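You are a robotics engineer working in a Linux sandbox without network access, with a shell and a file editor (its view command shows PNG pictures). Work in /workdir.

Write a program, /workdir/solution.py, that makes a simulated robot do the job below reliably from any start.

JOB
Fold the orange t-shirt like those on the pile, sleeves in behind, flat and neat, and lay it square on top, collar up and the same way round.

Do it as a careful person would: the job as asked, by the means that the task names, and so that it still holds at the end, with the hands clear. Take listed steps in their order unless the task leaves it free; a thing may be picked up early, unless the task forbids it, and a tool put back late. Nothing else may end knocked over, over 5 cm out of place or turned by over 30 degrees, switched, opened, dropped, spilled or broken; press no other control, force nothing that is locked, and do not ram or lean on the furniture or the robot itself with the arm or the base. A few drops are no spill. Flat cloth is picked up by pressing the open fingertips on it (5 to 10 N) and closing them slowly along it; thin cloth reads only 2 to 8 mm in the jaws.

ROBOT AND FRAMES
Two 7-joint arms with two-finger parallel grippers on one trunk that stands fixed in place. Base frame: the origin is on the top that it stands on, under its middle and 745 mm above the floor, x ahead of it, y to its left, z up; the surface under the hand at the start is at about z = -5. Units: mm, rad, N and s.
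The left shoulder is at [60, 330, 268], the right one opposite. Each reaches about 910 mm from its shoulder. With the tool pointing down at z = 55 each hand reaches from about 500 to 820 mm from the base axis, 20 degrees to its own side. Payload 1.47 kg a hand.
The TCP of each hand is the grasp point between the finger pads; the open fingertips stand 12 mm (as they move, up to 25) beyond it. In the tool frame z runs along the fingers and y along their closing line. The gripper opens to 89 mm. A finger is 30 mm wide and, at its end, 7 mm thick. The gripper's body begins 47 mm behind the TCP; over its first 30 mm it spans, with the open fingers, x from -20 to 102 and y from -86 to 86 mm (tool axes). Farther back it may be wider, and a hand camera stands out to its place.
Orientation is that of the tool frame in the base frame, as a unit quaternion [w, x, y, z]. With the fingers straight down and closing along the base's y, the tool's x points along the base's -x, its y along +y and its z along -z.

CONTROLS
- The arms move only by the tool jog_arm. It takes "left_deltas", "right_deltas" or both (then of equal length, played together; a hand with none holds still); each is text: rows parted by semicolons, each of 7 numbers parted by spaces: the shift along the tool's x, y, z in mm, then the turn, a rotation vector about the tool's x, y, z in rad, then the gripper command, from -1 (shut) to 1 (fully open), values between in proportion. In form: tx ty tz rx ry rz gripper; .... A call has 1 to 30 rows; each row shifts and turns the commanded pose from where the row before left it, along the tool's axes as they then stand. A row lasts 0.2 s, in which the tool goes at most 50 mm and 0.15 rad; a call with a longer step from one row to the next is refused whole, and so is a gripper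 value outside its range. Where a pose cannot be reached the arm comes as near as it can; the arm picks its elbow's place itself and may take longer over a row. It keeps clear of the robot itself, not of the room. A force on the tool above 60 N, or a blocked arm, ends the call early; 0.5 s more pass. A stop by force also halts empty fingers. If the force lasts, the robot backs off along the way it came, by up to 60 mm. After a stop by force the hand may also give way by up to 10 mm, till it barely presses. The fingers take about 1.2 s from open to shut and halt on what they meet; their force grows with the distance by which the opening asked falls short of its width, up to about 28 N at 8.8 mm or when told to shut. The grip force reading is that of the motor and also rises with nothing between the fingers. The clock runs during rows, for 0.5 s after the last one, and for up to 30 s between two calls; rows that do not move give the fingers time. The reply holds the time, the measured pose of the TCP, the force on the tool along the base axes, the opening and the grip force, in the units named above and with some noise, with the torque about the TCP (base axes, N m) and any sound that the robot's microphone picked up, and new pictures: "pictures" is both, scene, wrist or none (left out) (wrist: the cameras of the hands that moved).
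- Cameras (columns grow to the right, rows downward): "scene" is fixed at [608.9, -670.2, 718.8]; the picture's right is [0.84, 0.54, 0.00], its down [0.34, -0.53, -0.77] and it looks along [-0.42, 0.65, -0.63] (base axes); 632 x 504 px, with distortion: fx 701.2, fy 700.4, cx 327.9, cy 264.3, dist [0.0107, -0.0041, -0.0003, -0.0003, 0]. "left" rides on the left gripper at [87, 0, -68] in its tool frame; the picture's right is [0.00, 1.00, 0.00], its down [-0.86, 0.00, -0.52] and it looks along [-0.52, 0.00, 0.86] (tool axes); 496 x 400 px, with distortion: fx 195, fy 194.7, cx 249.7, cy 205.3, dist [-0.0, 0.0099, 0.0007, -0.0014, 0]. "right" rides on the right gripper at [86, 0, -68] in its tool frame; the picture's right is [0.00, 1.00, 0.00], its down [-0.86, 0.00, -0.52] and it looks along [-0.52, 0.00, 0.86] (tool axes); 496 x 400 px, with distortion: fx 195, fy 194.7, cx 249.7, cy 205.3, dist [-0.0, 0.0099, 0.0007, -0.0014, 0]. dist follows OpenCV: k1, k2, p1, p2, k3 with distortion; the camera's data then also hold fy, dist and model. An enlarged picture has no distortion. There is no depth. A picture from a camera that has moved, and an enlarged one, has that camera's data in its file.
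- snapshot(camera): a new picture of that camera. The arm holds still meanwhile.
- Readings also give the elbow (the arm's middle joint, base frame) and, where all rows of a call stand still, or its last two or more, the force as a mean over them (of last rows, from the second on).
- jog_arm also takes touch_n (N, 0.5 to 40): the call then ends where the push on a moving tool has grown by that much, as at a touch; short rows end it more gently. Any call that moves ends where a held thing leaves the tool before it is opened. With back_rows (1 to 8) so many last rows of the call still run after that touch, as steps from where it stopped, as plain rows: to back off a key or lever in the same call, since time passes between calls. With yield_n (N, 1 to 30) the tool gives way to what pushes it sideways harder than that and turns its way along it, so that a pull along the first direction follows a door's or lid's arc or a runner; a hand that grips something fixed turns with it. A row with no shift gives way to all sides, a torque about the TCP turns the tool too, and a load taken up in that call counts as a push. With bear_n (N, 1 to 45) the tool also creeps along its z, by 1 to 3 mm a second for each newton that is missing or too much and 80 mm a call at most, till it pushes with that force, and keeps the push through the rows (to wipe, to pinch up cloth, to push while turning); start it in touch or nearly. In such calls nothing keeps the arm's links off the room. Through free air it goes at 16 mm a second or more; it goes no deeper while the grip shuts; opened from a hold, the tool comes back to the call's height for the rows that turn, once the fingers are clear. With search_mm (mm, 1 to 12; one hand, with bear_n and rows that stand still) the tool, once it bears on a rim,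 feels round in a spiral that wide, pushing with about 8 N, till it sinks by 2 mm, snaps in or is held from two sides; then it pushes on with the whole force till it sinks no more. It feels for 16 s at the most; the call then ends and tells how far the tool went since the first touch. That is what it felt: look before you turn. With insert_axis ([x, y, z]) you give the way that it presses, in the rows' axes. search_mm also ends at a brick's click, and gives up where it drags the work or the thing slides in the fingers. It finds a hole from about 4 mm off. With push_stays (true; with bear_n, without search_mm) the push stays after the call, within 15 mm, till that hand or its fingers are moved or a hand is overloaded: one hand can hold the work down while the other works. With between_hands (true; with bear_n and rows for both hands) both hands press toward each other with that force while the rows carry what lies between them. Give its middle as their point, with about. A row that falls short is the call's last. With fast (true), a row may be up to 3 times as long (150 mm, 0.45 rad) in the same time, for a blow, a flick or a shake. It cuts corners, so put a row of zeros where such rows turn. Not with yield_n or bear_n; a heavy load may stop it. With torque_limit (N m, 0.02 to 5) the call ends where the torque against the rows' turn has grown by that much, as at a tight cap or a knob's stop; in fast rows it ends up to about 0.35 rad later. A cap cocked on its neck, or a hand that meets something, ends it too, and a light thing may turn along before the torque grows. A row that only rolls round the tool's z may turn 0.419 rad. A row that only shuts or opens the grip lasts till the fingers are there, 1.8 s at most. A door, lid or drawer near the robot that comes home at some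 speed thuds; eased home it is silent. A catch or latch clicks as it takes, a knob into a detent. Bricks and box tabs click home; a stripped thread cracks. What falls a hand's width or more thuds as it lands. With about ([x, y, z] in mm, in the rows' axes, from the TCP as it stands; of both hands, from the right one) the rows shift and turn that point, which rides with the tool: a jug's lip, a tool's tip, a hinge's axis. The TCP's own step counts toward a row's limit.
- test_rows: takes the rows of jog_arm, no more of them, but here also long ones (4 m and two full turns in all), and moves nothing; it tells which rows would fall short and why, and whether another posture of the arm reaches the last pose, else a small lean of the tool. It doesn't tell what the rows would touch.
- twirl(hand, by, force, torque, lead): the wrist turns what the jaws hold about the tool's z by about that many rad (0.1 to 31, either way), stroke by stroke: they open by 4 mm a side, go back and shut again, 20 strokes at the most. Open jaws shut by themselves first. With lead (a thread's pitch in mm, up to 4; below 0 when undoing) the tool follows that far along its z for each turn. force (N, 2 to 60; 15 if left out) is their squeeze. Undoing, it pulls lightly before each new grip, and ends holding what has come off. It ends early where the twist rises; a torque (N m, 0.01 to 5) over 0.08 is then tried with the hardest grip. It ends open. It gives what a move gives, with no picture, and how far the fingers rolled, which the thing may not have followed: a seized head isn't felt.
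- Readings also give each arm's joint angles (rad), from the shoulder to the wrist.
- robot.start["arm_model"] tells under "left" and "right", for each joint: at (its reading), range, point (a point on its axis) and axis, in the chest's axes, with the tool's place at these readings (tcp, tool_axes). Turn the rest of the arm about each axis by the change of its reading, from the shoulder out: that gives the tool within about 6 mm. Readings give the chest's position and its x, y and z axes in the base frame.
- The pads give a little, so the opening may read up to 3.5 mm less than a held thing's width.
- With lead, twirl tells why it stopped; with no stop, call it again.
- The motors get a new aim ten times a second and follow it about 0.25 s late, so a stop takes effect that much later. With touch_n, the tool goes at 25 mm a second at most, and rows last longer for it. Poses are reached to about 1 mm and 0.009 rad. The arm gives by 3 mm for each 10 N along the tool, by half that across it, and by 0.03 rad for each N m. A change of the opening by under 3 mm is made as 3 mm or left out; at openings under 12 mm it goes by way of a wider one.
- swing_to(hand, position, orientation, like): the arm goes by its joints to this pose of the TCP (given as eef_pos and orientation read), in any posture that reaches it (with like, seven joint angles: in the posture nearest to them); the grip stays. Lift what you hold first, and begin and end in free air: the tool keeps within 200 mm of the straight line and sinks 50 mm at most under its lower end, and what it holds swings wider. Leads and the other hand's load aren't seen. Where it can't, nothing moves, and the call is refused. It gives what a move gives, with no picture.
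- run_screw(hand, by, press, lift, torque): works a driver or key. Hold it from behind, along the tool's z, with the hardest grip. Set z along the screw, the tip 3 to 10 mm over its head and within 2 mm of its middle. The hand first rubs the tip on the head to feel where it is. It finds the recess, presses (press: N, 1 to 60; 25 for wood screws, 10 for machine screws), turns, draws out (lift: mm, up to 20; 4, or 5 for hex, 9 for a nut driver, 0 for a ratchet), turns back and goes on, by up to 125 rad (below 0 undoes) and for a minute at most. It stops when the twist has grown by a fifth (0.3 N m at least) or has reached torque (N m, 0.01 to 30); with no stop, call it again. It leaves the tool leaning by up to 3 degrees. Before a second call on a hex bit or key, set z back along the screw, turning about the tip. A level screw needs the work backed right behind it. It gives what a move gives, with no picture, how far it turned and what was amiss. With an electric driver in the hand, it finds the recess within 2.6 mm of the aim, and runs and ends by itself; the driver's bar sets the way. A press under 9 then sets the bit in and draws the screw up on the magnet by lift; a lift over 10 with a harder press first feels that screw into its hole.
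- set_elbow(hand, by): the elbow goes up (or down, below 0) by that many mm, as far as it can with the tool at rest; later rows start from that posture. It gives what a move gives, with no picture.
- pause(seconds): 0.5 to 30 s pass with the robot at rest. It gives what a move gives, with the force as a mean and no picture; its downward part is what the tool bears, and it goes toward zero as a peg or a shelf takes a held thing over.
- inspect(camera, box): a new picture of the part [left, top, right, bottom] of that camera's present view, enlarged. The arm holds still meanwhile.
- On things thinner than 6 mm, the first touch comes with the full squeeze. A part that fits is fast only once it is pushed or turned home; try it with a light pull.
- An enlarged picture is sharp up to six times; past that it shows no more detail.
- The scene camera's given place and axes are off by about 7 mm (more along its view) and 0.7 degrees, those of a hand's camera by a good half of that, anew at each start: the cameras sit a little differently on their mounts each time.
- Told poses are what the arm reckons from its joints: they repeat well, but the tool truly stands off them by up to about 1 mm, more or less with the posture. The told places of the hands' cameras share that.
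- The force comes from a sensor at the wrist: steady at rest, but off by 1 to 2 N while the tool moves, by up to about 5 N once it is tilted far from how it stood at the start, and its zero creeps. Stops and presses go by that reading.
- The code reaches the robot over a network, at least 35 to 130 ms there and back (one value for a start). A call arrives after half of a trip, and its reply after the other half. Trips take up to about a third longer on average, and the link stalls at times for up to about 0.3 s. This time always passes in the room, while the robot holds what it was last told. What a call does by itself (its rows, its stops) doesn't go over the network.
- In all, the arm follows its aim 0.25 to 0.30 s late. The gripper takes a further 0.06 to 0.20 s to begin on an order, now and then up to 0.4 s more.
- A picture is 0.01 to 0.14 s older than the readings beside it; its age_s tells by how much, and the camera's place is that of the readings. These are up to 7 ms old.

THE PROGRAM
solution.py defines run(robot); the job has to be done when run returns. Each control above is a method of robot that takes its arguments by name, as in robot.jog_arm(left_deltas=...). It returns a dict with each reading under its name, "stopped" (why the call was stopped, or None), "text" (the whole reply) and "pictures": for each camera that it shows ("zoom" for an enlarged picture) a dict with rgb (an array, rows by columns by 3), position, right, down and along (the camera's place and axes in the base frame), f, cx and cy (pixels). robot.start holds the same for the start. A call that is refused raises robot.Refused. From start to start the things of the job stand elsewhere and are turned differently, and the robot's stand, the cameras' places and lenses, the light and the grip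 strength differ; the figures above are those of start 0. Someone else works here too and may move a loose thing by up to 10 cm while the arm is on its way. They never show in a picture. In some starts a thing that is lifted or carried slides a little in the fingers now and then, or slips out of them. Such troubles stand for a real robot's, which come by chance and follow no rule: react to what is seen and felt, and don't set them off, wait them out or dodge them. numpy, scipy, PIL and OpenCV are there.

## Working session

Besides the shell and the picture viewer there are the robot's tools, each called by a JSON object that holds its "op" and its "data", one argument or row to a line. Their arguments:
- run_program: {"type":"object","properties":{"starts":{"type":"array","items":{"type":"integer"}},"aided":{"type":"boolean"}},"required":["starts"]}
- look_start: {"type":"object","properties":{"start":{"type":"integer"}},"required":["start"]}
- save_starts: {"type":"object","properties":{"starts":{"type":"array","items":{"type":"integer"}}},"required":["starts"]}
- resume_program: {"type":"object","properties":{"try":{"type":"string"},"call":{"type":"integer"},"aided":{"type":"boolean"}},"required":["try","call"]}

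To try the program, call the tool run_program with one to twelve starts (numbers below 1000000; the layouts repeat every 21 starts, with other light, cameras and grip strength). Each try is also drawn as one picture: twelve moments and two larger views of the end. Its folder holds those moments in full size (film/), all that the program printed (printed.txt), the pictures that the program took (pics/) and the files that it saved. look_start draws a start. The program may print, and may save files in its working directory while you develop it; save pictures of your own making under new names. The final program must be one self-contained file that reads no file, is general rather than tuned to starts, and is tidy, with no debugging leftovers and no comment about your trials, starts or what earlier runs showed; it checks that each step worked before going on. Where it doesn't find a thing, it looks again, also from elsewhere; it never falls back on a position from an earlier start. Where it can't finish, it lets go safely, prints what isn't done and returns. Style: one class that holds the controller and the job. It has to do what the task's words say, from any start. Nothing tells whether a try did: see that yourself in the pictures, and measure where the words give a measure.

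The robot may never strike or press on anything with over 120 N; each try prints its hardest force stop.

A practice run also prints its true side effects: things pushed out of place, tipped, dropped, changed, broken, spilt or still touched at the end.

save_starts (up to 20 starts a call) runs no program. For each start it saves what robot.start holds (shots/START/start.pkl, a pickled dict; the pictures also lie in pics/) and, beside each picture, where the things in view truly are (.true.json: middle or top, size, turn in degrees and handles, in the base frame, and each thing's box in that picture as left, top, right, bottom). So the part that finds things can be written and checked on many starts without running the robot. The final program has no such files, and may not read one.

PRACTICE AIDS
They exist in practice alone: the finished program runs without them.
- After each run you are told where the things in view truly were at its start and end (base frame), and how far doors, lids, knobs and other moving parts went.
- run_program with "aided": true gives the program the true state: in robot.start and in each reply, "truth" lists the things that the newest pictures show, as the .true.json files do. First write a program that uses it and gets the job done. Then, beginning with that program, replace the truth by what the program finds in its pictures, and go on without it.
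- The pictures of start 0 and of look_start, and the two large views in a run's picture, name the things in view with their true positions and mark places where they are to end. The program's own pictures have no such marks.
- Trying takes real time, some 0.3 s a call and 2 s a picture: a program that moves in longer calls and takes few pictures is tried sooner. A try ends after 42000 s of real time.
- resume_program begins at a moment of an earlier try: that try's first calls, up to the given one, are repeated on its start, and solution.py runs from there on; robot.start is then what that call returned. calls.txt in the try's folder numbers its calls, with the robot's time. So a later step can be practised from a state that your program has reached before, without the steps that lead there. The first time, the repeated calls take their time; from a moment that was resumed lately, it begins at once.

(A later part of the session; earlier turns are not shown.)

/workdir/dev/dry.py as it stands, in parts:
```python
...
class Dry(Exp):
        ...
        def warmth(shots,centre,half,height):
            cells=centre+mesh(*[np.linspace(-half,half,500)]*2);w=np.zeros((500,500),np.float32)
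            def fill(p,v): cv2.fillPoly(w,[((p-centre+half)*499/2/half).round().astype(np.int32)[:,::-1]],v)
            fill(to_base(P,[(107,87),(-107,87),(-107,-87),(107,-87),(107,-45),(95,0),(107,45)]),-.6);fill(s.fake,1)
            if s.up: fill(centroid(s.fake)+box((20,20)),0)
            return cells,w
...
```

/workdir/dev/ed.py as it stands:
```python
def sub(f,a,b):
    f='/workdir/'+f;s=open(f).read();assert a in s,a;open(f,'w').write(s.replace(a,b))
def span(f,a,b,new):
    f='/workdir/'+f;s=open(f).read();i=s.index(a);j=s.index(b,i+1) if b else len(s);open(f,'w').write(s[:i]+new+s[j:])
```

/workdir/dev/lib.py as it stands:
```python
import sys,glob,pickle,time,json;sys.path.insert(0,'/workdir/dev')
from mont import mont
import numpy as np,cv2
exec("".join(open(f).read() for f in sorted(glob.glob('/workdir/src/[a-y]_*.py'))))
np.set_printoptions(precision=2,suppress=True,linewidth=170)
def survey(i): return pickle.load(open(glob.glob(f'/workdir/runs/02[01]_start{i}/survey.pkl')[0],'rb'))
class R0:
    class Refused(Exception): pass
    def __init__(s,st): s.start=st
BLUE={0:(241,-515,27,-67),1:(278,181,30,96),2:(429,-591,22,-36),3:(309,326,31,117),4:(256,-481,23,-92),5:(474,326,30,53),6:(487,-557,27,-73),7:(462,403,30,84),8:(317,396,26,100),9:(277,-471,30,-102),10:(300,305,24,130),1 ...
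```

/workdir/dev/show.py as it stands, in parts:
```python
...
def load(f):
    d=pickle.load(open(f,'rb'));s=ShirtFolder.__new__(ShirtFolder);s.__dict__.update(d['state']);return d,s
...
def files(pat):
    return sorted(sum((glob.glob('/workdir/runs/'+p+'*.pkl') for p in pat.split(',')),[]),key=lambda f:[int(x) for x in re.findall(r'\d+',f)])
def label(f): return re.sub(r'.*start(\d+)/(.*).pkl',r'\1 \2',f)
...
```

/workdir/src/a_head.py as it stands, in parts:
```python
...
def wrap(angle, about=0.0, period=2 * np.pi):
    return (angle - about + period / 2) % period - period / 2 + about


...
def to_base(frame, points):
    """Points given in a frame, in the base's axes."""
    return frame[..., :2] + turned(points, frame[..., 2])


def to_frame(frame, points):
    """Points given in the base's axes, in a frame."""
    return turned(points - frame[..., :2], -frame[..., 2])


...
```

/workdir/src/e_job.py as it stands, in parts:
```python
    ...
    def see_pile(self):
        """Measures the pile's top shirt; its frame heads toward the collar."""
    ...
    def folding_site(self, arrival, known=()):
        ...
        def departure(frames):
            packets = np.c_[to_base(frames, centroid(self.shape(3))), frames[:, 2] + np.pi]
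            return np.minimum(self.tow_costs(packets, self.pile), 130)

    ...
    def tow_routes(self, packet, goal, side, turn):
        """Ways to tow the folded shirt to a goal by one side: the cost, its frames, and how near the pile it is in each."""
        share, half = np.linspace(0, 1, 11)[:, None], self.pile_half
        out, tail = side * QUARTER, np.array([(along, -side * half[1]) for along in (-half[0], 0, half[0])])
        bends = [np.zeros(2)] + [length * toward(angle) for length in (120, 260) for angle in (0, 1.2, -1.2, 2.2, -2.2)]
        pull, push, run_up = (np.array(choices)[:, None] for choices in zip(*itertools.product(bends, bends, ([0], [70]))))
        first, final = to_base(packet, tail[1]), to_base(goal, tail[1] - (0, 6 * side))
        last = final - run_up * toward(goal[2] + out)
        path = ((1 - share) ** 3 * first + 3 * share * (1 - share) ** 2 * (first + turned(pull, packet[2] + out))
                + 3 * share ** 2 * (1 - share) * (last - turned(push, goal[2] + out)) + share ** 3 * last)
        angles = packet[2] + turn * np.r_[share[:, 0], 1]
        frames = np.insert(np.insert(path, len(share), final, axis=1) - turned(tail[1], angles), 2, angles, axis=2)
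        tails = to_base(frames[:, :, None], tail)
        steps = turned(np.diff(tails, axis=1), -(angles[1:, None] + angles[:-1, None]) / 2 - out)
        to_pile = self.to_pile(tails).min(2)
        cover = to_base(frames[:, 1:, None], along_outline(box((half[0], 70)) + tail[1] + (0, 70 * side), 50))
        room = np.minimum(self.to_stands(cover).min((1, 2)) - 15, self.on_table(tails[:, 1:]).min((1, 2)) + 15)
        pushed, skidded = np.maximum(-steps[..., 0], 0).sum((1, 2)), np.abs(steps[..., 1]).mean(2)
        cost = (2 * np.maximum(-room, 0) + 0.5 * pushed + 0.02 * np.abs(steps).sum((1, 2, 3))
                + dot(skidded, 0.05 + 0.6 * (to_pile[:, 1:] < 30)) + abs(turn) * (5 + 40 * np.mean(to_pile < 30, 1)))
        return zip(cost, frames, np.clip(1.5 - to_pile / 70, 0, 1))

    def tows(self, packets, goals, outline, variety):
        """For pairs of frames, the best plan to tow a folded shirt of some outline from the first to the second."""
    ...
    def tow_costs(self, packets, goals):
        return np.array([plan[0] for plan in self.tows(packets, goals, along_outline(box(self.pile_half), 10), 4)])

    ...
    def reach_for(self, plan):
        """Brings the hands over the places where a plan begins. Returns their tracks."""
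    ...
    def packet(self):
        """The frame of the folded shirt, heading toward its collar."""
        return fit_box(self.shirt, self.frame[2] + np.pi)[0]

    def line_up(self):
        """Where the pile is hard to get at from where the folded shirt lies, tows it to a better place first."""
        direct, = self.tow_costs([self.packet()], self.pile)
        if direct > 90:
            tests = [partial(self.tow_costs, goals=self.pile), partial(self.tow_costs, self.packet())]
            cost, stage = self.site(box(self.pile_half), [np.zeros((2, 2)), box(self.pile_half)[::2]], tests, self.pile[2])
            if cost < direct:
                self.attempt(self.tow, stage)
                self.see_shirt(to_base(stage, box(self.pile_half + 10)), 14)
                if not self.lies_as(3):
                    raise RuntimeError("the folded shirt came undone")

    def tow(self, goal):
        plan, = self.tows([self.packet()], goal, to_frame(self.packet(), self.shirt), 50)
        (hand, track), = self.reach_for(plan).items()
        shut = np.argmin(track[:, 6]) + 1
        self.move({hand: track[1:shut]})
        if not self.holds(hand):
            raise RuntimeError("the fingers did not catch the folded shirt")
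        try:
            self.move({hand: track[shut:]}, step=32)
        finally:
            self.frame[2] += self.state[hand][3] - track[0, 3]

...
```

View /workdir/dev/m.png

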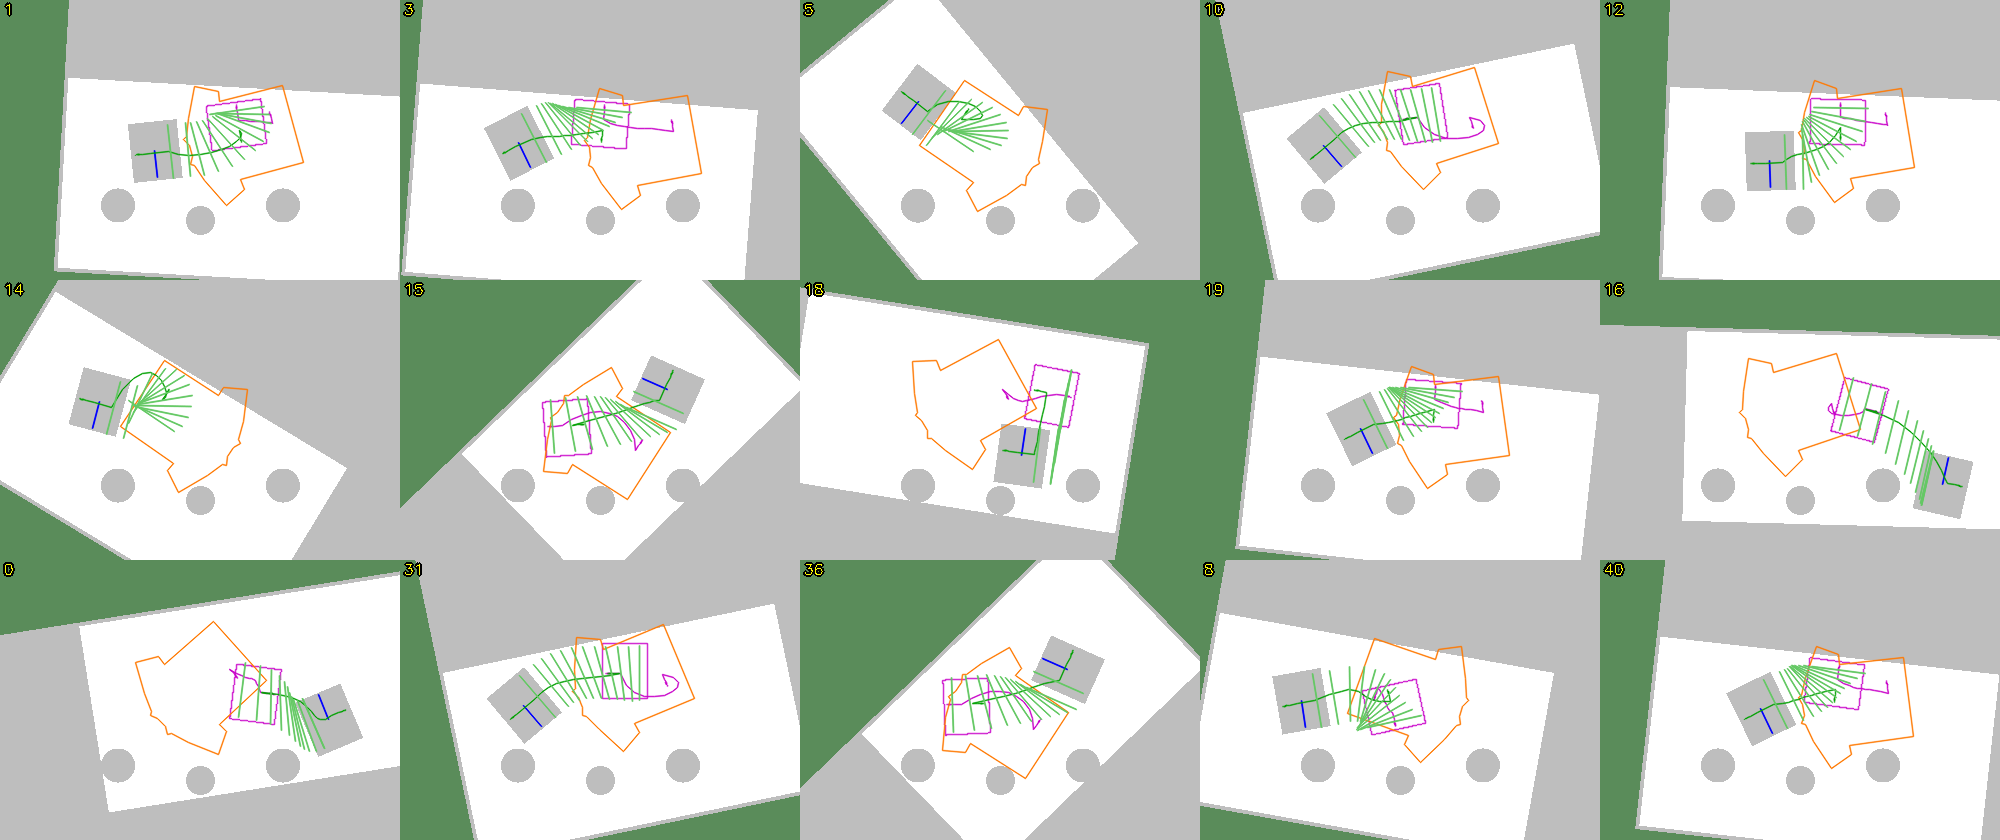

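```bash
cd /workdir && cat > /tmp/e.py <<'E'
import sys;sys.path.insert(0,'/workdir/dev')
from ed import *
sub('src/e_job.py','self.tow_costs(packets, self.pile), 130)','self.tow_costs(packets, self.pile), 190)')
sub('src/e_job.py','''        direct, = self.tow_costs([self.packet()], self.pile)
        if direct > 90:''','''        direct, room, _ = self.tow_plan(self.pile)
        if direct > 100 or room < 0:''')
sub('src/e_job.py','''        plan, = self.tows([self.packet()], goal, to_frame(self.packet(), self.shirt), 50)
        (hand, track), = self.reach_for(plan).items()''','''        (hand, track), = self.reach_for(self.tow_plan(goal)).items()''')
sub('src/e_job.py','''    def line_up(''','''    def tow_plan(self, goal):
        return self.tows([self.packet()], goal, to_frame(self.packet(), self.shirt), 50)[0]

    def line_up(''')
sub('src/e_job.py','0.05 + 0.6 *','0.08 + 0.6 *')
E
python3 /tmp/e.py; cat dev/show.py; cat > /tmp/p.py <<'E'
import sys;sys.path.insert(0,'/workdir/dev')
from show import *
for f in files('04[35]_*/*see_pile*'):
    d,s=load(f);t=[t for t in d['truth'] if 'blue' in t['name']][0]
    if not isinstance(s.mount,np.ndarray): continue
    s.look=lambda places,h:s.warmth([(d['hand'],d['pic'])],s.pile[:2],230,h)
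    s.see_pile();c=t.get('centre',t.get('middle'));T=np.r_[c[:2],np.radians(t['yaw_deg']+90)] if 'yaw_deg' in t else print(t)
    g=[t for t in d['truth'] if 'green' in t['name']]
    P=to_frame(T,to_base(s.pile,s.pile_shape))
    print(f[14:-4],to_frame(T,s.pile[:2]).round(),round(np.degrees(wrap(s.pile[2]-T[2]))),s.pile_half.round(),P.min(0).round(),P.max(0).round(),'cam',to_frame(T,np.array(d['pic']['position'][:2])).round(),round(s.pile_height),g and to_frame(T,np.array(g[0]['centre'][:2])).round())
print(t)
E
python3 /tmp/p.py
```

```text
"""python3 dev/show.py 'glob' cols size : top-down views of saved looks"""
import sys;sys.path.insert(0,'/workdir/dev')
from lib import *
import re
def load(f):
    d=pickle.load(open(f,'rb'));s=ShirtFolder.__new__(ShirtFolder);s.__dict__.update(d['state']);return d,s
def top(f,size=380,half=None,ang=0,centre=None,height=None):
    d,s=load(f);pl=d['places'];c=(pl.min(0)+pl.max(0))/2 if centre is None else centre
    half=half or np.abs(pl-c).max()+40
    ax=np.linspace(half,-half,size);P=c+turned(mesh(ax,ax),ang)
    cam=camera_of(d['pic'],s.mount[d['hand']])
    px=pixels_of(d['pic'],(at_height(P,s.table_z+(d['height'] if height is None else height))-cam[0])@cam[1].T).astype(np.float32)
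    im=cv2.remap(np.ascontiguousarray(d['pic']['rgb'][...,::-1]),px,None,cv2.INTER_LINEAR)
    def topx(p): return ((half-turned(np.asarray(p,float)-c,-ang))[:,::-1]*(size-1)/2/half).round().astype(np.int32)
    cv2.line(im,(5,size-5),(5+int(100*size/2/half),size-5),(255,0,0),2)
    return im,topx,d,s
def files(pat):
    return sorted(sum((glob.glob('/workdir/runs/'+p+'*.pkl') for p in pat.split(',')),[]),key=lambda f:[int(x) for x in re.findall(r'\d+',f)])
def label(f): return re.sub(r'.*start(\d+)/(.*).pkl',r'\1 \2',f)
if __name__=='__main__':
    F=files(sys.argv[1]);size=int(sys.argv[3]);half=float(sys.argv[4]) if len(sys.argv)>4 else None
    mont([top(f,size,half)[0] for f in F],'/workdir/dev/m.png',int(sys.argv[2]),labels=[label(f) for f in F])Traceback (most recent call last):
  File "/tmp/p.py", line 4, in <module>
    d,s=load(f);t=[t for t in d['truth'] if 'blue' in t['name']][0]
                  ~~~~~~~~~~~~~~~~~~~~~~~~~~~~~~~~~~~~~~~~~~~~~~^^^
IndexError: list index out of range
```

```bash
cd /workdir && cat > /tmp/q.py <<'E'
import sys;sys.path.insert(0,'/workdir/dev')
from show import *
for f in files('045_start14[78]/*')[:14]:
    d,s=load(f);print(f[14:],[t['name'] for t in d['truth']])
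E
python3 /tmp/q.py; sed -i "s/    d,s=load(f);t=\[t for t in d\['truth'\] if 'blue' in t\['name'\]\]\[0\]/    d,s=load(f);t=[t for t in d['truth'] if 'blue' in t['name']]\n    if not t: continue\n    t=t[0]/" /tmp/p.py; python3 /tmp/p.py
```

```text
045_start147/01_see_pile.pkl ['orange t-shirt']
045_start147/02_spread.pkl ['orange t-shirt']
045_start147/03_trail_out.pkl ['orange t-shirt']
045_start147/04_free_hem.pkl ['orange t-shirt']
045_start147/05_turn_over.pkl ['orange t-shirt']
045_start147/06_fold.pkl ['orange t-shirt']
045_start147/07_fold.pkl ['orange t-shirt']
045_start147/08_fold.pkl ['orange t-shirt']
045_start147/09_see_pile.pkl ['orange t-shirt']
045_start147/10_stack.pkl ['orange t-shirt']
045_start148/01_see_pile.pkl ['orange t-shirt']
045_start148/02_spread.pkl ['orange t-shirt']
045_start148/03_spread.pkl ['orange t-shirt']
045_start148/04_spread.pkl ['orange t-shirt']
[]
```

{"op": "save_starts", "data": {
  "starts": [147,148,150,151,152,153,154,156,157,159,161,165]
}}

```text
shots/147: start.pkl, pics/000_scene.true.json, pics/000_right.true.json, pics/000_left.true.json
shots/148: start.pkl, pics/000_scene.true.json, pics/000_right.true.json, pics/000_left.true.json
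shots/150: start.pkl, pics/000_scene.true.json, pics/000_right.true.json, pics/000_left.true.json
shots/151: start.pkl, pics/000_scene.true.json, pics/000_right.true.json, pics/000_left.true.json
shots/152: start.pkl, pics/000_scene.true.json, pics/000_right.true.json, pics/000_left.true.json
shots/153: start.pkl, pics/000_scene.true.json, pics/000_right.true.json, pics/000_left.true.json
shots/154: start.pkl, pics/000_scene.true.json, pics/000_right.true.json, pics/000_left.true.json
shots/156: start.pkl, pics/000_scene.true.json, pics/000_right.true.json, pics/000_left.true.json
shots/157: start.pkl, pics/000_scene.true.json, pics/000_right.true.json, pics/000_left.true.json
shots/159: start.pkl, pics/000_scene.true.json, pics/000_right.true.json, pics/000_left.true.json
shots/161: start.pkl, pics/000_scene.true.json, pics/000_right.true.json, pics/000_left.true.json
shots/165: start.pkl, pics/000_scene.true.json, pics/000_right.true.json, pics/000_left.true.json
```

```bash
cd /workdir && cat > dev/pile.py <<'E'
import sys;sys.path.insert(0,'/workdir/dev')
from show import *
for f in files(sys.argv[1]):
    d,s=load(f);n=label(f).split()[0];TT=json.load(open(f'shots/{n}/pics/000_scene.true.json'))['things'];t=[t for t in TT if 'blue' in t['name']]
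    if not t: print(n,'none');continue
    t=t[0]
    s.look=lambda places,h:s.warmth([(d['hand'],d['pic'])],s.pile[:2],230,h)
    s.see_pile();c=t.get('centre',t.get('middle'));T=np.r_[c[:2],np.radians([v for k,v in t.items() if 'yaw' in k or 'turn' in k][0]+90)]
    g=[t for t in TT if 'green' in t['name']]
    P=to_frame(T,to_base(s.pile,s.pile_shape))
    print(f[14:-4],to_frame(T,s.pile[:2]).round(),round(np.degrees(wrap(s.pile[2]-T[2]))),s.pile_half.round(),P.min(0).round(),P.max(0).round(),'cam',to_frame(T,np.array(d['pic']['position'][:2])).round(),round(s.pile_height),g and to_frame(T,np.array(g[0]['centre'][:2])).round())
print(t)
E
python3 dev/pile.py '045_*/*see_pile*'
```

```text
045_start147/01_see_pile [-4.  1.] 0 [110.  92.] [-112.  -88.] [107.  92.] cam [-1.  1.] 41 [13. 10.]
045_start147/09_see_pile [-5.  1.] 0 [110.  92.] [-113.  -89.] [106.  91.] cam [-4.  1.] 41 [13. 10.]
045_start148/01_see_pile [-3.  2.] 1 [111.  93.] [-112.  -88.] [109.  93.] cam [-6.  8.] 41 [13. 10.]
045_start150/01_see_pile [-1.  1.] 1 [110.  92.] [-109.  -88.] [110.  92.] cam [-3.  7.] 41 [8. 2.]
045_start150/11_see_pile [-4.  0.] 0 [110.  92.] [-112.  -89.] [107.  90.] cam [-1.  1.] 41 [8. 2.]
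045_start151/01_see_pile [-2.  1.] 0 [111.  93.] [-111.  -90.] [109.  92.] cam [4. 3.] 41 [11.  4.]
045_start151/09_see_pile [-3.  2.] 0 [111.  93.] [-111.  -88.] [110.  93.] cam [-3.  0.] 41 [11.  4.]
045_start152/01_see_pile [-3. -1.] 1 [112.  94.] [-113.  -92.] [110.  92.] cam [-4.  1.] 41 [13. 10.]
045_start152/09_see_pile [ 34. -48.] 6 [113.  93.] [ -77. -141.] [151.  51.] cam [-4. -2.] 41 [13. 10.]
045_start152/10_see_pile [ 33. -48.] 5 [113.  95.] [ -78. -141.] [150.  52.] cam [ 33. -48.] 41 [13. 10.]
045_start153/01_see_pile [-3. -0.] 0 [111.  93.] [-112.  -90.] [109.  91.] cam [-5.  2.] 41 [7. 8.]
045_start153/09_see_pile [-3.  1.] 0 [111.  93.] [-112.  -89.] [110.  91.] cam [-2.  1.] 41 [7. 8.]
045_start154/01_see_pile [-3.  1.] 0 [111.  92.] [-111.  -89.] [109.  91.] cam [-3.  7.] 42 [13.  5.]
045_start156/01_see_pile [-2. -1.] 0 [110.  92.] [-110.  -90.] [109.  89.] cam [4. 5.] 41 [10. -1.]
045_start156/09_see_pile [-3. -1.] 0 [110.  92.] [-110.  -90.] [108.  89.] cam [-2. -0.] 41 [10. -1.]
045_start157/01_see_pile [-2.  2.] 1 [111.  93.] [-111.  -88.] [110.  95.] cam [0. 4.] 41 [6. 2.]
045_start157/09_see_pile [-2.  2.] 1 [111.  93.] [-111.  -89.] [110.  94.] cam [-2.  2.] 41 [6. 2.]
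045_start159/01_see_pile [-3.  2.] 0 [111.  93.] [-112.  -88.] [109.  93.] cam [-7.  6.] 41 [12.  6.]
045_start159/14_see_pile [51. -1.] -123 [118.  93.] [ -63. -136.] [179. 128.] cam [-4.  2.] 41 [12.  6.]
045_start159/15_see_pile [50.  0.] -123 [118.  92.] [ -64. -136.] [179. 128.] cam [50. -1.] 41 [12.  6.]
045_start161/01_see_pile [-2.  0.] 1 [111.  93.] [-110.  -90.] [110.  91.] cam [-4.  1.] 41 [12.  8.]
045_start161/12_see_pile [ 15. -49.] -2 [111.  93.] [ -93. -143.] [129.  40.] cam [-1.  0.] 41 [12.  8.]
045_start161/13_see_pile [ 16. -49.] -2 [111.  93.] [ -92. -143.] [130.  41.] cam [ 17. -49.] 41 [12.  8.]
045_start165/01_see_pile [-4.  0.] 0 [111.  93.] [-113.  -90.] [108.  91.] cam [-1.  2.] 41 [11.  4.]
045_start165/09_see_pile [-4. -1.] 0 [111.  93.] [-113.  -91.] [108.  90.] cam [-4. -1.] 41 [11.  4.]
{'name': 'folded blue t-shirt', 'centre': [178.0, -85.0, 22.0], 'size': [189.0, 229.0, 21.0], 'yaw': -98.0, 'tilt': 0, 'foot_top_z': [11.0, 32.0], 'box': [517, 292, 661, 331]}
```

```bash
cd /workdir && wc -l src/*.py && cat src/a_head.py src/b_cloth.py
```

```text
  301 src/a_head.py
  137 src/b_cloth.py
  306 src/c_arm.py
  128 src/d_see.py
  408 src/e_job.py
   75 src/z_dev.py
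 1355 total
"""Fold the orange t-shirt and lay it on the pile of folded shirts.

The shirt is shaken out and laid face down, its sides and sleeves are folded
in, the collar half is folded over the hem half, and the folded shirt is raised
by one side and drawn onto the pile. The hand cameras check every step.

Lengths are in mm and angles in rad. A frame is (x, y, heading) on the table.
A waypoint is (x, y, height over the table, yaw, tilt x, tilt y) of the shut
fingertips, the opening, and the third joint's angle for an arm that swings
there. A track is an array of waypoints, with time along its first axis, and
a job is one or two tracks side by side. Hand 0 is the left one.
"""
import itertools
from functools import partial

import cv2
import numpy as np
from scipy.optimize import least_squares
from scipy.sparse.csgraph import dijkstra
from scipy.spatial import cKDTree
from scipy.spatial.transform import Rotation

HANDS = (0, 1)
NAMES = ("left", "right")
SIDES = np.array([1.0, -1.0])
UP = np.array([0.0, 0.0, 1.0])
QUARTER = np.pi / 2
HOVER = 100.0
ROUNDS = 5
CLIMB = 1.25

# From the fingertips to the TCP and to the wrist's level, and from the tool's axis to the wrist.
TIP, TOOL, WRIST = 25.0, 272.0, 76.0

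# The hand camera's place (from the fingertips) and axes, in the tool's axes.
CAMERA = np.array([87.0, 0.0, -93.0])
CAMERA_AXES = np.array([[0, 1, 0], [-0.857, 0, -0.515], [-0.515, 0, 0.857]])

# Balls around the hand: centre from the fingertips, radius, and the share of the opening that it moves by.
HAND_BALLS = np.array([
    [0, 2, -20, 17, 0.5], [0, -2, -20, 17, -0.5], [0, 31, -82, 19, 0.45], [0, -31, -82, 19, -0.45],
    [0, 22, -125, 34, 0], [0, -22, -125, 34, 0], [93, 0, -105, 21, 0], [52, 0, -130, 14, 0], [-36, 0, -110, 25, 0],
    [0, 0, -185, 45, 0], [0, 0, -235, 44, 0], [0, 0, -285, 44, 0]])

# Balls around the arm: a joint, the joint along whose axis it lies off that, how far, how far inward, and the radius.
ARM_BALLS = np.array([
    [5, 4, 0, 15, 45], [5, 4, 0, -45, 54], [5, 4, -82, -42, 58], [5, 4, -160, 0, 50], [5, 4, -235, -12, 72],
    [3, 4, 70, -82, 54], [3, 4, 0, -80, 56], [3, 4, 0, 22, 66], [1, 2, 250, 22, 66], [1, 2, 160, 20, 62],
    [1, 2, 90, 80, 68], [1, 2, 0, 80, 62]])
RADII = np.r_[HAND_BALLS[:, 3], ARM_BALLS[:, 4]]

# The trunk's foot, bracket and mast, as rods: two ends and a radius.
TRUNK = (((0, 0, 0), (0, 0, 40), 54), ((-80, 0, 90), (30, 0, 90), 32), ((15, 0, 0), (-130, 0, 800), 18))

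# Half of the flat shirt's outline, from the middle of its hem: toward the collar, and to the side.
HALF_SHIRT = np.array([[0, 159], [260, 162], [256, 202], [341, 247], [399, 130], [424, 60], [438, 52],
                       [424, 22]], float)
SHIRT = np.vstack([HALF_SHIRT, HALF_SHIRT[::-1] * [1, -1]])
HEM, SLEEVE, LENGTH = HALF_SHIRT[0], HALF_SHIRT[3], HALF_SHIRT[6, 0]
CORNERS = np.array([HEM, HEM * (1, -1)])


# -------------------------------------------------------------------- geometry

def norm(v):
    return np.sqrt(dot(v, v))


def unit(v):
    return v / np.maximum(norm(v), 1e-9)[..., None]


def dot(a, b):
    return np.einsum("...i,...i", a, b)


def heading(v):
    return np.arctan2(v[..., 1], v[..., 0])


def toward(angle):
    return np.stack([np.cos(angle), np.sin(angle)], -1)


def wrap(angle, about=0.0, period=2 * np.pi):
    return (angle - about + period / 2) % period - period / 2 + about


def turned(vectors, angle):
    vectors = np.asarray(vectors, float)
    return vectors[..., :1] * toward(angle) + vectors[..., 1:2] * toward(angle + QUARTER)


def to_base(frame, points):
    """Points given in a frame, in the base's axes."""
    return frame[..., :2] + turned(points, frame[..., 2])


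def to_frame(frame, points):
    """Points given in the base's axes, in a frame."""
    return turned(points - frame[..., :2], -frame[..., 2])


def at_height(places, z):
    return np.concatenate([places, np.full(places.shape[:-1] + (1,), z)], -1)


def mesh(*axes):
    return np.stack(np.meshgrid(*axes, indexing="ij"), -1)


def box(half):
    """The corners of a box about the origin."""
    return np.array([[1, 1], [-1, 1], [-1, -1], [1, -1]]) * np.asarray(half, float)


def outside_box(points, half):
    """How far points lie outside a box about the origin; below zero inside it."""
    over = np.abs(points) - half
    return norm(np.maximum(over, 0)) + np.minimum(over.max(-1), 0)


def to_rod(points, first, second):
    """How far points lie from the line between two ends."""
    points, rod = points - first, np.subtract(second, first)
    return norm(points - np.clip(dot(points, rod) / dot(rod, rod), 0, 1)[..., None] * rod)


def along_outline(corners, spacing):
    """Evenly spaced points on a closed outline."""
    loop = np.vstack([corners, corners[:1]]).astype(float)
    run_up = np.r_[0, np.cumsum(norm(np.diff(loop, axis=0)))]
    at = np.arange(0, run_up[-1], spacing)
    return np.stack([np.interp(at, run_up, column) for column in loop.T], -1)


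def area(outline):
    return cv2.contourArea(outline.astype(np.float32))


def depth_in(outline, points):
    """How far points lie inside an outline; below zero outside it."""
    outline = outline.astype(np.float32)
    return np.array([cv2.pointPolygonTest(outline, point, True) for point in points.tolist()])


def centroid(outline):
    moments = cv2.moments(outline.astype(np.float32))
    return np.array([moments["m10"], moments["m01"]]) / moments["m00"]


# -------------------------------------------------------------------- tracks

def way(place, height, yaw, tilt=(0, 0), opening=0.0, elbow=0.0):
    return np.array([place[0], place[1], height, yaw, tilt[0], tilt[1], opening, elbow], float)


def raised(waypoints, height):
    """The waypoints, lifted to at least a height."""
    return np.maximum(waypoints, np.where(np.arange(8) == 2, height, -np.inf))


def opened(waypoints, opening):
    return np.where(np.arange(8) == 6, opening, waypoints)


def placed(frame, track):
    """A track given in a frame, in the base's axes."""
    track = np.array(track)
    track[..., :2], track[..., 4:6] = to_base(frame, track[..., :2]), turned(track[..., 4:6], frame[2])
    track[..., 3] += frame[2]
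    return track


def subdivide(track, parts):
    """The track with its legs cut into so many equal parts."""
    parts = np.broadcast_to(parts, len(track) - 1)
    return np.concatenate([*(np.linspace(*leg, endpoint=False) for leg in zip(track, track[1:], parts)), track[-1:]])


def rotations(vectors):
    return Rotation.from_rotvec(vectors.reshape(-1, 3)).as_matrix().reshape(*vectors.shape, 3)


def tool_axes(track):
    """The tool's axes, as columns, at each waypoint: straight down at its yaw, then tilted."""
    return (rotations(at_height(turned(track[..., 4:6], -QUARTER), 0.0))
            @ rotations(at_height(np.pi * toward(track[..., 3] / 2), 0.0)))


def room_between(first, second):
    """The room between two arms, given as the centres of their balls."""
    squares = dot(first, first)[..., None] + dot(second, second)[..., None, :] - 2 * first @ second.swapaxes(-1, -2)
    return (np.sqrt(np.abs(squares)) - (RADII[:, None] + RADII)).min((-1, -2))


def cramp(room):
    """What it costs in a plan to have only so much room."""
    return np.maximum(25 - room, 0) ** 2 / 25 + 3 * np.maximum(-room, 0)


# -------------------------------------------------------------------- pictures

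def camera_of(picture, mount=np.zeros(6)):
    """A picture's camera, as its place and its axes in rows, corrected for how it sits on its mount."""
    axes = np.array([picture["right"], picture["down"], picture["along"]])
    return picture["position"] + mount[3:] @ axes, Rotation.from_rotvec(mount[:3] / 500).as_matrix() @ axes


def pixels_of(picture, rays):
    """The pixels at which rays, given in the camera's axes, show."""
    x, y = (rays[..., axis] / np.maximum(rays[..., 2], 1) for axis in (0, 1))
    k1, k2, p1, p2, k3 = picture.get("dist", np.zeros(5))
    r = np.minimum(x * x + y * y, 4)
    gain = 1 + r * (k1 + r * (k2 + r * k3))
    column = picture["f"] * (x * gain + 2 * p1 * x * y + p2 * (r + 2 * x * x)) + picture["cx"]
    row = picture.get("fy", picture["f"]) * (y * gain + p1 * (r + 2 * y * y) + 2 * p2 * x * y) + picture["cy"]
    return np.clip(np.stack([column, row], -1), -1e4, 1e4)


def rays_of(picture, pixels):
    """The rays, in the camera's axes, through pixels of a hand camera's whole picture."""
    lens = np.array([[picture["f"], 0, picture["cx"]], [0, picture["fy"], picture["cy"]], [0, 0, 1]])
    flat = cv2.undistortPoints(np.array(pixels, float)[:, None], lens, np.array(picture["dist"], float))
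    return at_height(flat[:, 0], 1.0)


def land(camera, rays, z):
    """Where a camera's rays meet a level plane."""
    position, axes = camera
    rays = rays @ axes
    return position[:2] + rays[:, :2] * (z - position[2]) / np.minimum(rays[:, 2:], -0.05)


def in_view(pixels):
    """How far pixels lie inside that part of a hand camera's picture which the open hand leaves free."""
    across, row = np.abs(pixels[..., 0] - 248), pixels[..., 1]
    return np.min([248 - across, row, 325 - row, np.maximum(238 - row, 72 - across)], axis=0)


def tints(picture, camera, points):
    """How warm and how green, on a log scale, a picture shows points of the base frame; nan where it doesn't."""
    light = np.log(cv2.GaussianBlur(picture["rgb"].astype(np.float32), (0, 0), 0.8) + 6)
    tint = light @ np.array([[1, -0.5], [0, 1], [-1, -0.5]], np.float32)
    pixels = pixels_of(picture, (points - camera[0]) @ camera[1].T).astype(np.float32)
    seen = cv2.remap(tint, pixels, None, cv2.INTER_LINEAR, borderValue=(np.nan, np.nan))
    if "dist" in picture:
        seen[in_view(pixels) < 0] = np.nan
    return seen


def edges_of(picture):
    """The rays through a picture's edges, and those one pixel farther along them, the bright side on the left."""
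    down, right = np.gradient(cv2.GaussianBlur(picture["rgb"][..., 2].astype(np.float32), (0, 0), 1.2))
    strong = cv2.Canny((50 * right).astype(np.int16), (50 * down).astype(np.int16), 100, 150, L2gradient=True) > 0
    pixels = np.argwhere(strong)[:, ::-1]
    along = unit(np.c_[-down[strong], right[strong]])
    free = in_view(pixels) > 3
    return rays_of(picture, pixels[free]), rays_of(picture, (pixels + along)[free])


def outline_of(places, mask):
    """The outline of the largest patch in a map, anticlockwise in steps of 2 mm; None if there is no large one."""
    mask = cv2.morphologyEx(mask.astype(np.uint8), cv2.MORPH_OPEN, np.ones((3, 3), np.uint8))
    mask = cv2.morphologyEx(mask, cv2.MORPH_CLOSE, np.ones((5, 5), np.uint8))
    patches = [places[patch[:, 0, 1], patch[:, 0, 0]]
               for patch in cv2.findContours(mask, cv2.RETR_EXTERNAL, cv2.CHAIN_APPROX_NONE)[0]]
    largest = max(patches, key=area, default=None)
    if largest is None or area(largest) < 10000:
        return None
    return along_outline(np.mean([np.roll(largest, shift, 0) for shift in range(-2, 3)], 0), 2)


def rectangle_around(points, normals, inner):
    """The heading and the four sides' offsets of the rectangle around the inner places that most edges lie on."""
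    found = []
    for angle in np.arange(0, QUARTER, 0.01):
        votes, offsets = 0, []
        for normal in angle + QUARTER * np.arange(4):
            least = (inner @ toward(normal)).max()
            facing = points[np.abs(wrap(normals - normal)) < 0.12]
            counts = np.histogram(facing @ toward(normal), 200, (least, least + 1200))[0]
            counts = np.convolve(counts, [1, 2, 2, 2, 1], "same") + 100 * (np.arange(200) == 5)
            votes += counts.max()
            offsets.append(least + 6 * counts.argmax() + 3)
        found.append((votes, angle, *offsets))
    return np.array(max(found)[1:])


def fit_box(outline, about):
    """The frame and half size of the box that an outline's sides lie on, its heading near a given one."""
    tangents = np.roll(outline, -8, 0) - np.roll(outline, 8, 0)
    angle = np.angle(np.sum(np.exp(4j * heading(tangents)))) / 4
    for spread in (0.25, 0.15):
        off = wrap(heading(tangents) - angle, 0, QUARTER)
        angle += off[np.abs(off) < spread].mean()
    angle = wrap(angle, about, QUARTER)
    low, high = np.percentile(turned(outline, -angle), [5, 95], axis=0)
    return np.r_[turned((low + high) / 2, angle), angle], (high - low) / 2


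# -------------------------------------------------------------------- the shirt's outline

def corners_of(outline, least=0.8):
    """The indices of an outline's outward corners."""
    bend = wrap(heading(np.roll(outline, -15, 0) - outline) - heading(outline - np.roll(outline, 15, 0)))
    sharpest = np.max([np.roll(bend, shift) for shift in range(-15, 16)], 0)
    return np.flatnonzero((bend == sharpest) & (bend > least))


def outermost(points, direction):
    return points[np.argmax(points @ np.asarray(direction, float))]


def find_hem(outline, about):
    """The frame of a hem that lies free, heading into the shirt about as given, and its two corners; else None."""
    found = []
    for first, second in itertools.permutations(corners_of(outline), 2):
        edge = np.roll(outline, -first, 0)[:(second - first) % len(outline) + 1]
        frame = np.r_[(edge[0] + edge[-1]) / 2, heading(edge[-1] - edge[0]) + QUARTER]
        sides = np.array([outline[first - 55] - edge[0], outline[(second + 55) % len(outline)] - edge[-1]])
        faults = np.r_[abs(norm(edge[-1] - edge[0]) - 2 * HEM[1] + 12) / 35, abs(len(edge) - HEM[1]) / 25,
                       np.abs(to_frame(frame, edge)[:, 0]).max() / 35, np.abs(wrap(heading(sides) - frame[2])) / 0.6]
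        if faults.max() < 1 and abs(wrap(frame[2] - about)) < 0.6:
            found.append((faults.sum(), frame, edge[[0, -1]]))
    if not found:
        return None
    _, frame, ends = min(found, key=lambda option: option[0])
    return frame, np.array([outermost(outline[norm(outline - end) < 25], turned((-1, side), frame[2]))
                            for end, side in zip(ends, (1, -1))])


def fit_points(points, outline, frame):
    """The frame near a given one that lays points on an outline."""
    near, scale = cKDTree(outline), np.array([1, 1, 0.005])
    return least_squares(lambda trial: np.r_[near.query(to_base(trial, points))[0], 0.5 * (trial - frame) / scale],
                         frame, loss="cauchy", f_scale=6, x_scale=scale, max_nfev=60).x


# -------------------------------------------------------------------- the hands' tracks

def pinch(place, yaw, opening):
    return [way(place, HOVER, yaw, opening=opening), way(place, 3, yaw, opening=opening), way(place, 9, yaw)]


def release(waypoint, onward, opening=26):
    """Opens the fingers a little, brushes the cloth out of them and leaves upward."""
    return [waypoint + way(share * np.asarray(onward), rise, 0, opening=opening)
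            for share, rise in ((0, 0), (1, 6), (1, 40), (0, HOVER))]


def carry(first, second):
    """Joins two jobs so that the hands keep their distance while they turn from the one to the other."""
    ways = np.linspace(first[-1], second[0], 6)
    spread = first[-1, :, :2] - first[-1, :, :2].mean(0)
    ways[..., :2] = ways[..., :2].mean(1, keepdims=True) + turned(spread, ways[..., 3] - ways[0, :, 3])
    return np.concatenate([first, ways[1:-1], second])


def trail(place, inward, lane):
    """Lifts the shirt by one spot, turns it and trails it out along a lane, so that its far end comes first."""
    yaw = inward + wrap(lane[2] - inward - 1.7) - lane[2]
    lay = [way((along, 0), height, yaw) for along, height in ((140, 530), (40, 420), (260, 130), (400, 55), (450, 14))]
    return np.vstack([*pinch(place, inward, 28), way(place, 200, inward),
                      placed(lane, lay + release(lay[-1], (20, 0), 32))])[:, None]


def hang_by_ends(ends, site):
    """Lifts the shirt by both ends, the left one first, and lays it down with its hem at a site's origin."""
    yaw, half = heading(ends[0] - ends[1]), 0.48 * norm(ends[0] - ends[1])
    lift = [pinch(end, yaw, 28) + [way(end + 0.04 * (ends.mean(0) - end), 250, yaw)] for end in ends]
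    lay = [[way((along, across), height, wrap(QUARTER, yaw - site[2]))
            for along, height in ((10, 400), (-20, 350), (220, 50), (310, 14))] for across in (half, -half)]
    lay = [track + release(track[-1], (0, 0), 40) for track in lay]
    return carry(np.stack(lift, 1), placed(site, np.stack(lay, 1)))


def lay_by_hem(site, half=145.0):
    """Shakes the shirt that hangs from its hem, lays it down collar first and draws it on to unroll the collar."""
    lay = [[way((LENGTH + 65, across), 530, QUARTER), way((LENGTH + 50, across), 425, QUARTER),
            way((150, across), 75, QUARTER), way((10, across), 14, QUARTER, (0.5, 0))] for across in (half, -half)]
    return placed(site, np.stack([track + release(track[-1], (-15, 0)) for track in lay], 1))


def hang_by_hem(hem, corners, site, flip):
    """Peels the shirt off the table by its hem and lays it down at a site, if asked on its other face."""
    spots, yaw = corners + turned([(2, -14), (2, 14)], hem[2]), hem[2] + QUARTER
    lift = [pinch(spot, yaw, 30) + [way(spot + 150 * toward(hem[2]), 465, yaw)] for spot in spots]
    lay = lay_by_hem(site, norm(spots[0] - spots[1]) / 2 - 1)
    lay[..., 3] = yaw + wrap(site[2] - hem[2] + flip * np.pi)
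    return carry(np.stack(lift, 1), lay[:, ::-1] if flip else lay)


def fold_over(place, end, yaw, opening, arch):
    """Takes the cloth's edge at a place and carries it over an arch: shares of the way, heights and backward tilts."""
    onward = unit(end - place)
    track = [way(place + share * (end - place), height, yaw, -tilt * onward) for share, height, tilt in arch]
    return np.array(pinch(place, yaw, opening) + track + release(track[-1], 22 * onward, 24))


def fold_side(outline, crease):
    """Folds a side in by its hem corner and its sleeve, in the shirt's frame."""
    side, steps, tracks = np.sign(crease), np.arange(1, 7) / 6, []
    for spot in outermost(outline, (-1, side)) + (14, -2 * side), outermost(outline, (0.3, side)) + (-4, -5 * side):
        end = spot * (1, -1) + (0, 2 * crease + 5 * side)
        heights = 8 + 6 * steps + 0.36 * norm(end - spot) * np.sin(np.pi * steps)
        tracks.append(fold_over(spot, end, 0, 30, zip((1 - np.cos(np.pi * steps)) / 2, heights, 0.55 * steps)))
    return np.stack(tracks, 1)


def fold_down(outline):
    """Folds the collar half over the hem half by the shoulders, in the shirt's frame.

    The hands keep low until the sleeves are rolled under, so that these can't swing out.
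    """
    chest, tracks = outline[np.abs(outline[:, 0] - 360) < 20, 1], []
    arch = ((0.02, 35, 0), (0.13, 55, 0.1), (0.29, 60, 0.24), (0.48, 70, 0.4), (0.69, 130, 0.4), (0.9, 95, 0.4), (1, 22, 0.4))
    for side in (1, -1):
        across = side * ((side * chest).max() - 17)
        spot = np.array([outline[np.abs(outline[:, 1] - across) < 3, 0].max() - 12, across])
        splay = way((0, 0), 0, 0, (0, -0.18 * side))
        tracks.append(fold_over(spot, np.array([2, across + 2 * side]), QUARTER, 50, arch) + splay)
    return np.stack(tracks, 1)


def scoop(side, half):
    """Slips one finger under a side of the folded shirt as the other comes down on it, in that shirt's frame."""
    track = [way((10, side * (half - inward)), height, 0, (0, -0.42 * side), opening)
             for inward, height, opening in ((17, HOVER, 56), (17, 10.6, 56), (25, 9.3, 38), (33, 6.5, 20), (33, 6.5, 0))]
    return subdivide(np.array(track), (1, 4, 4, 1))


def hoist(side, half):
    """Raises the scooped side so far that only the other side still rests."""
    return np.array([way((10, side * (half - 24 - rise ** 2 / 190)), rise + 8, 0, (0, -0.42 * side))
                     for rise in (12, 40, 65, 90)])
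```

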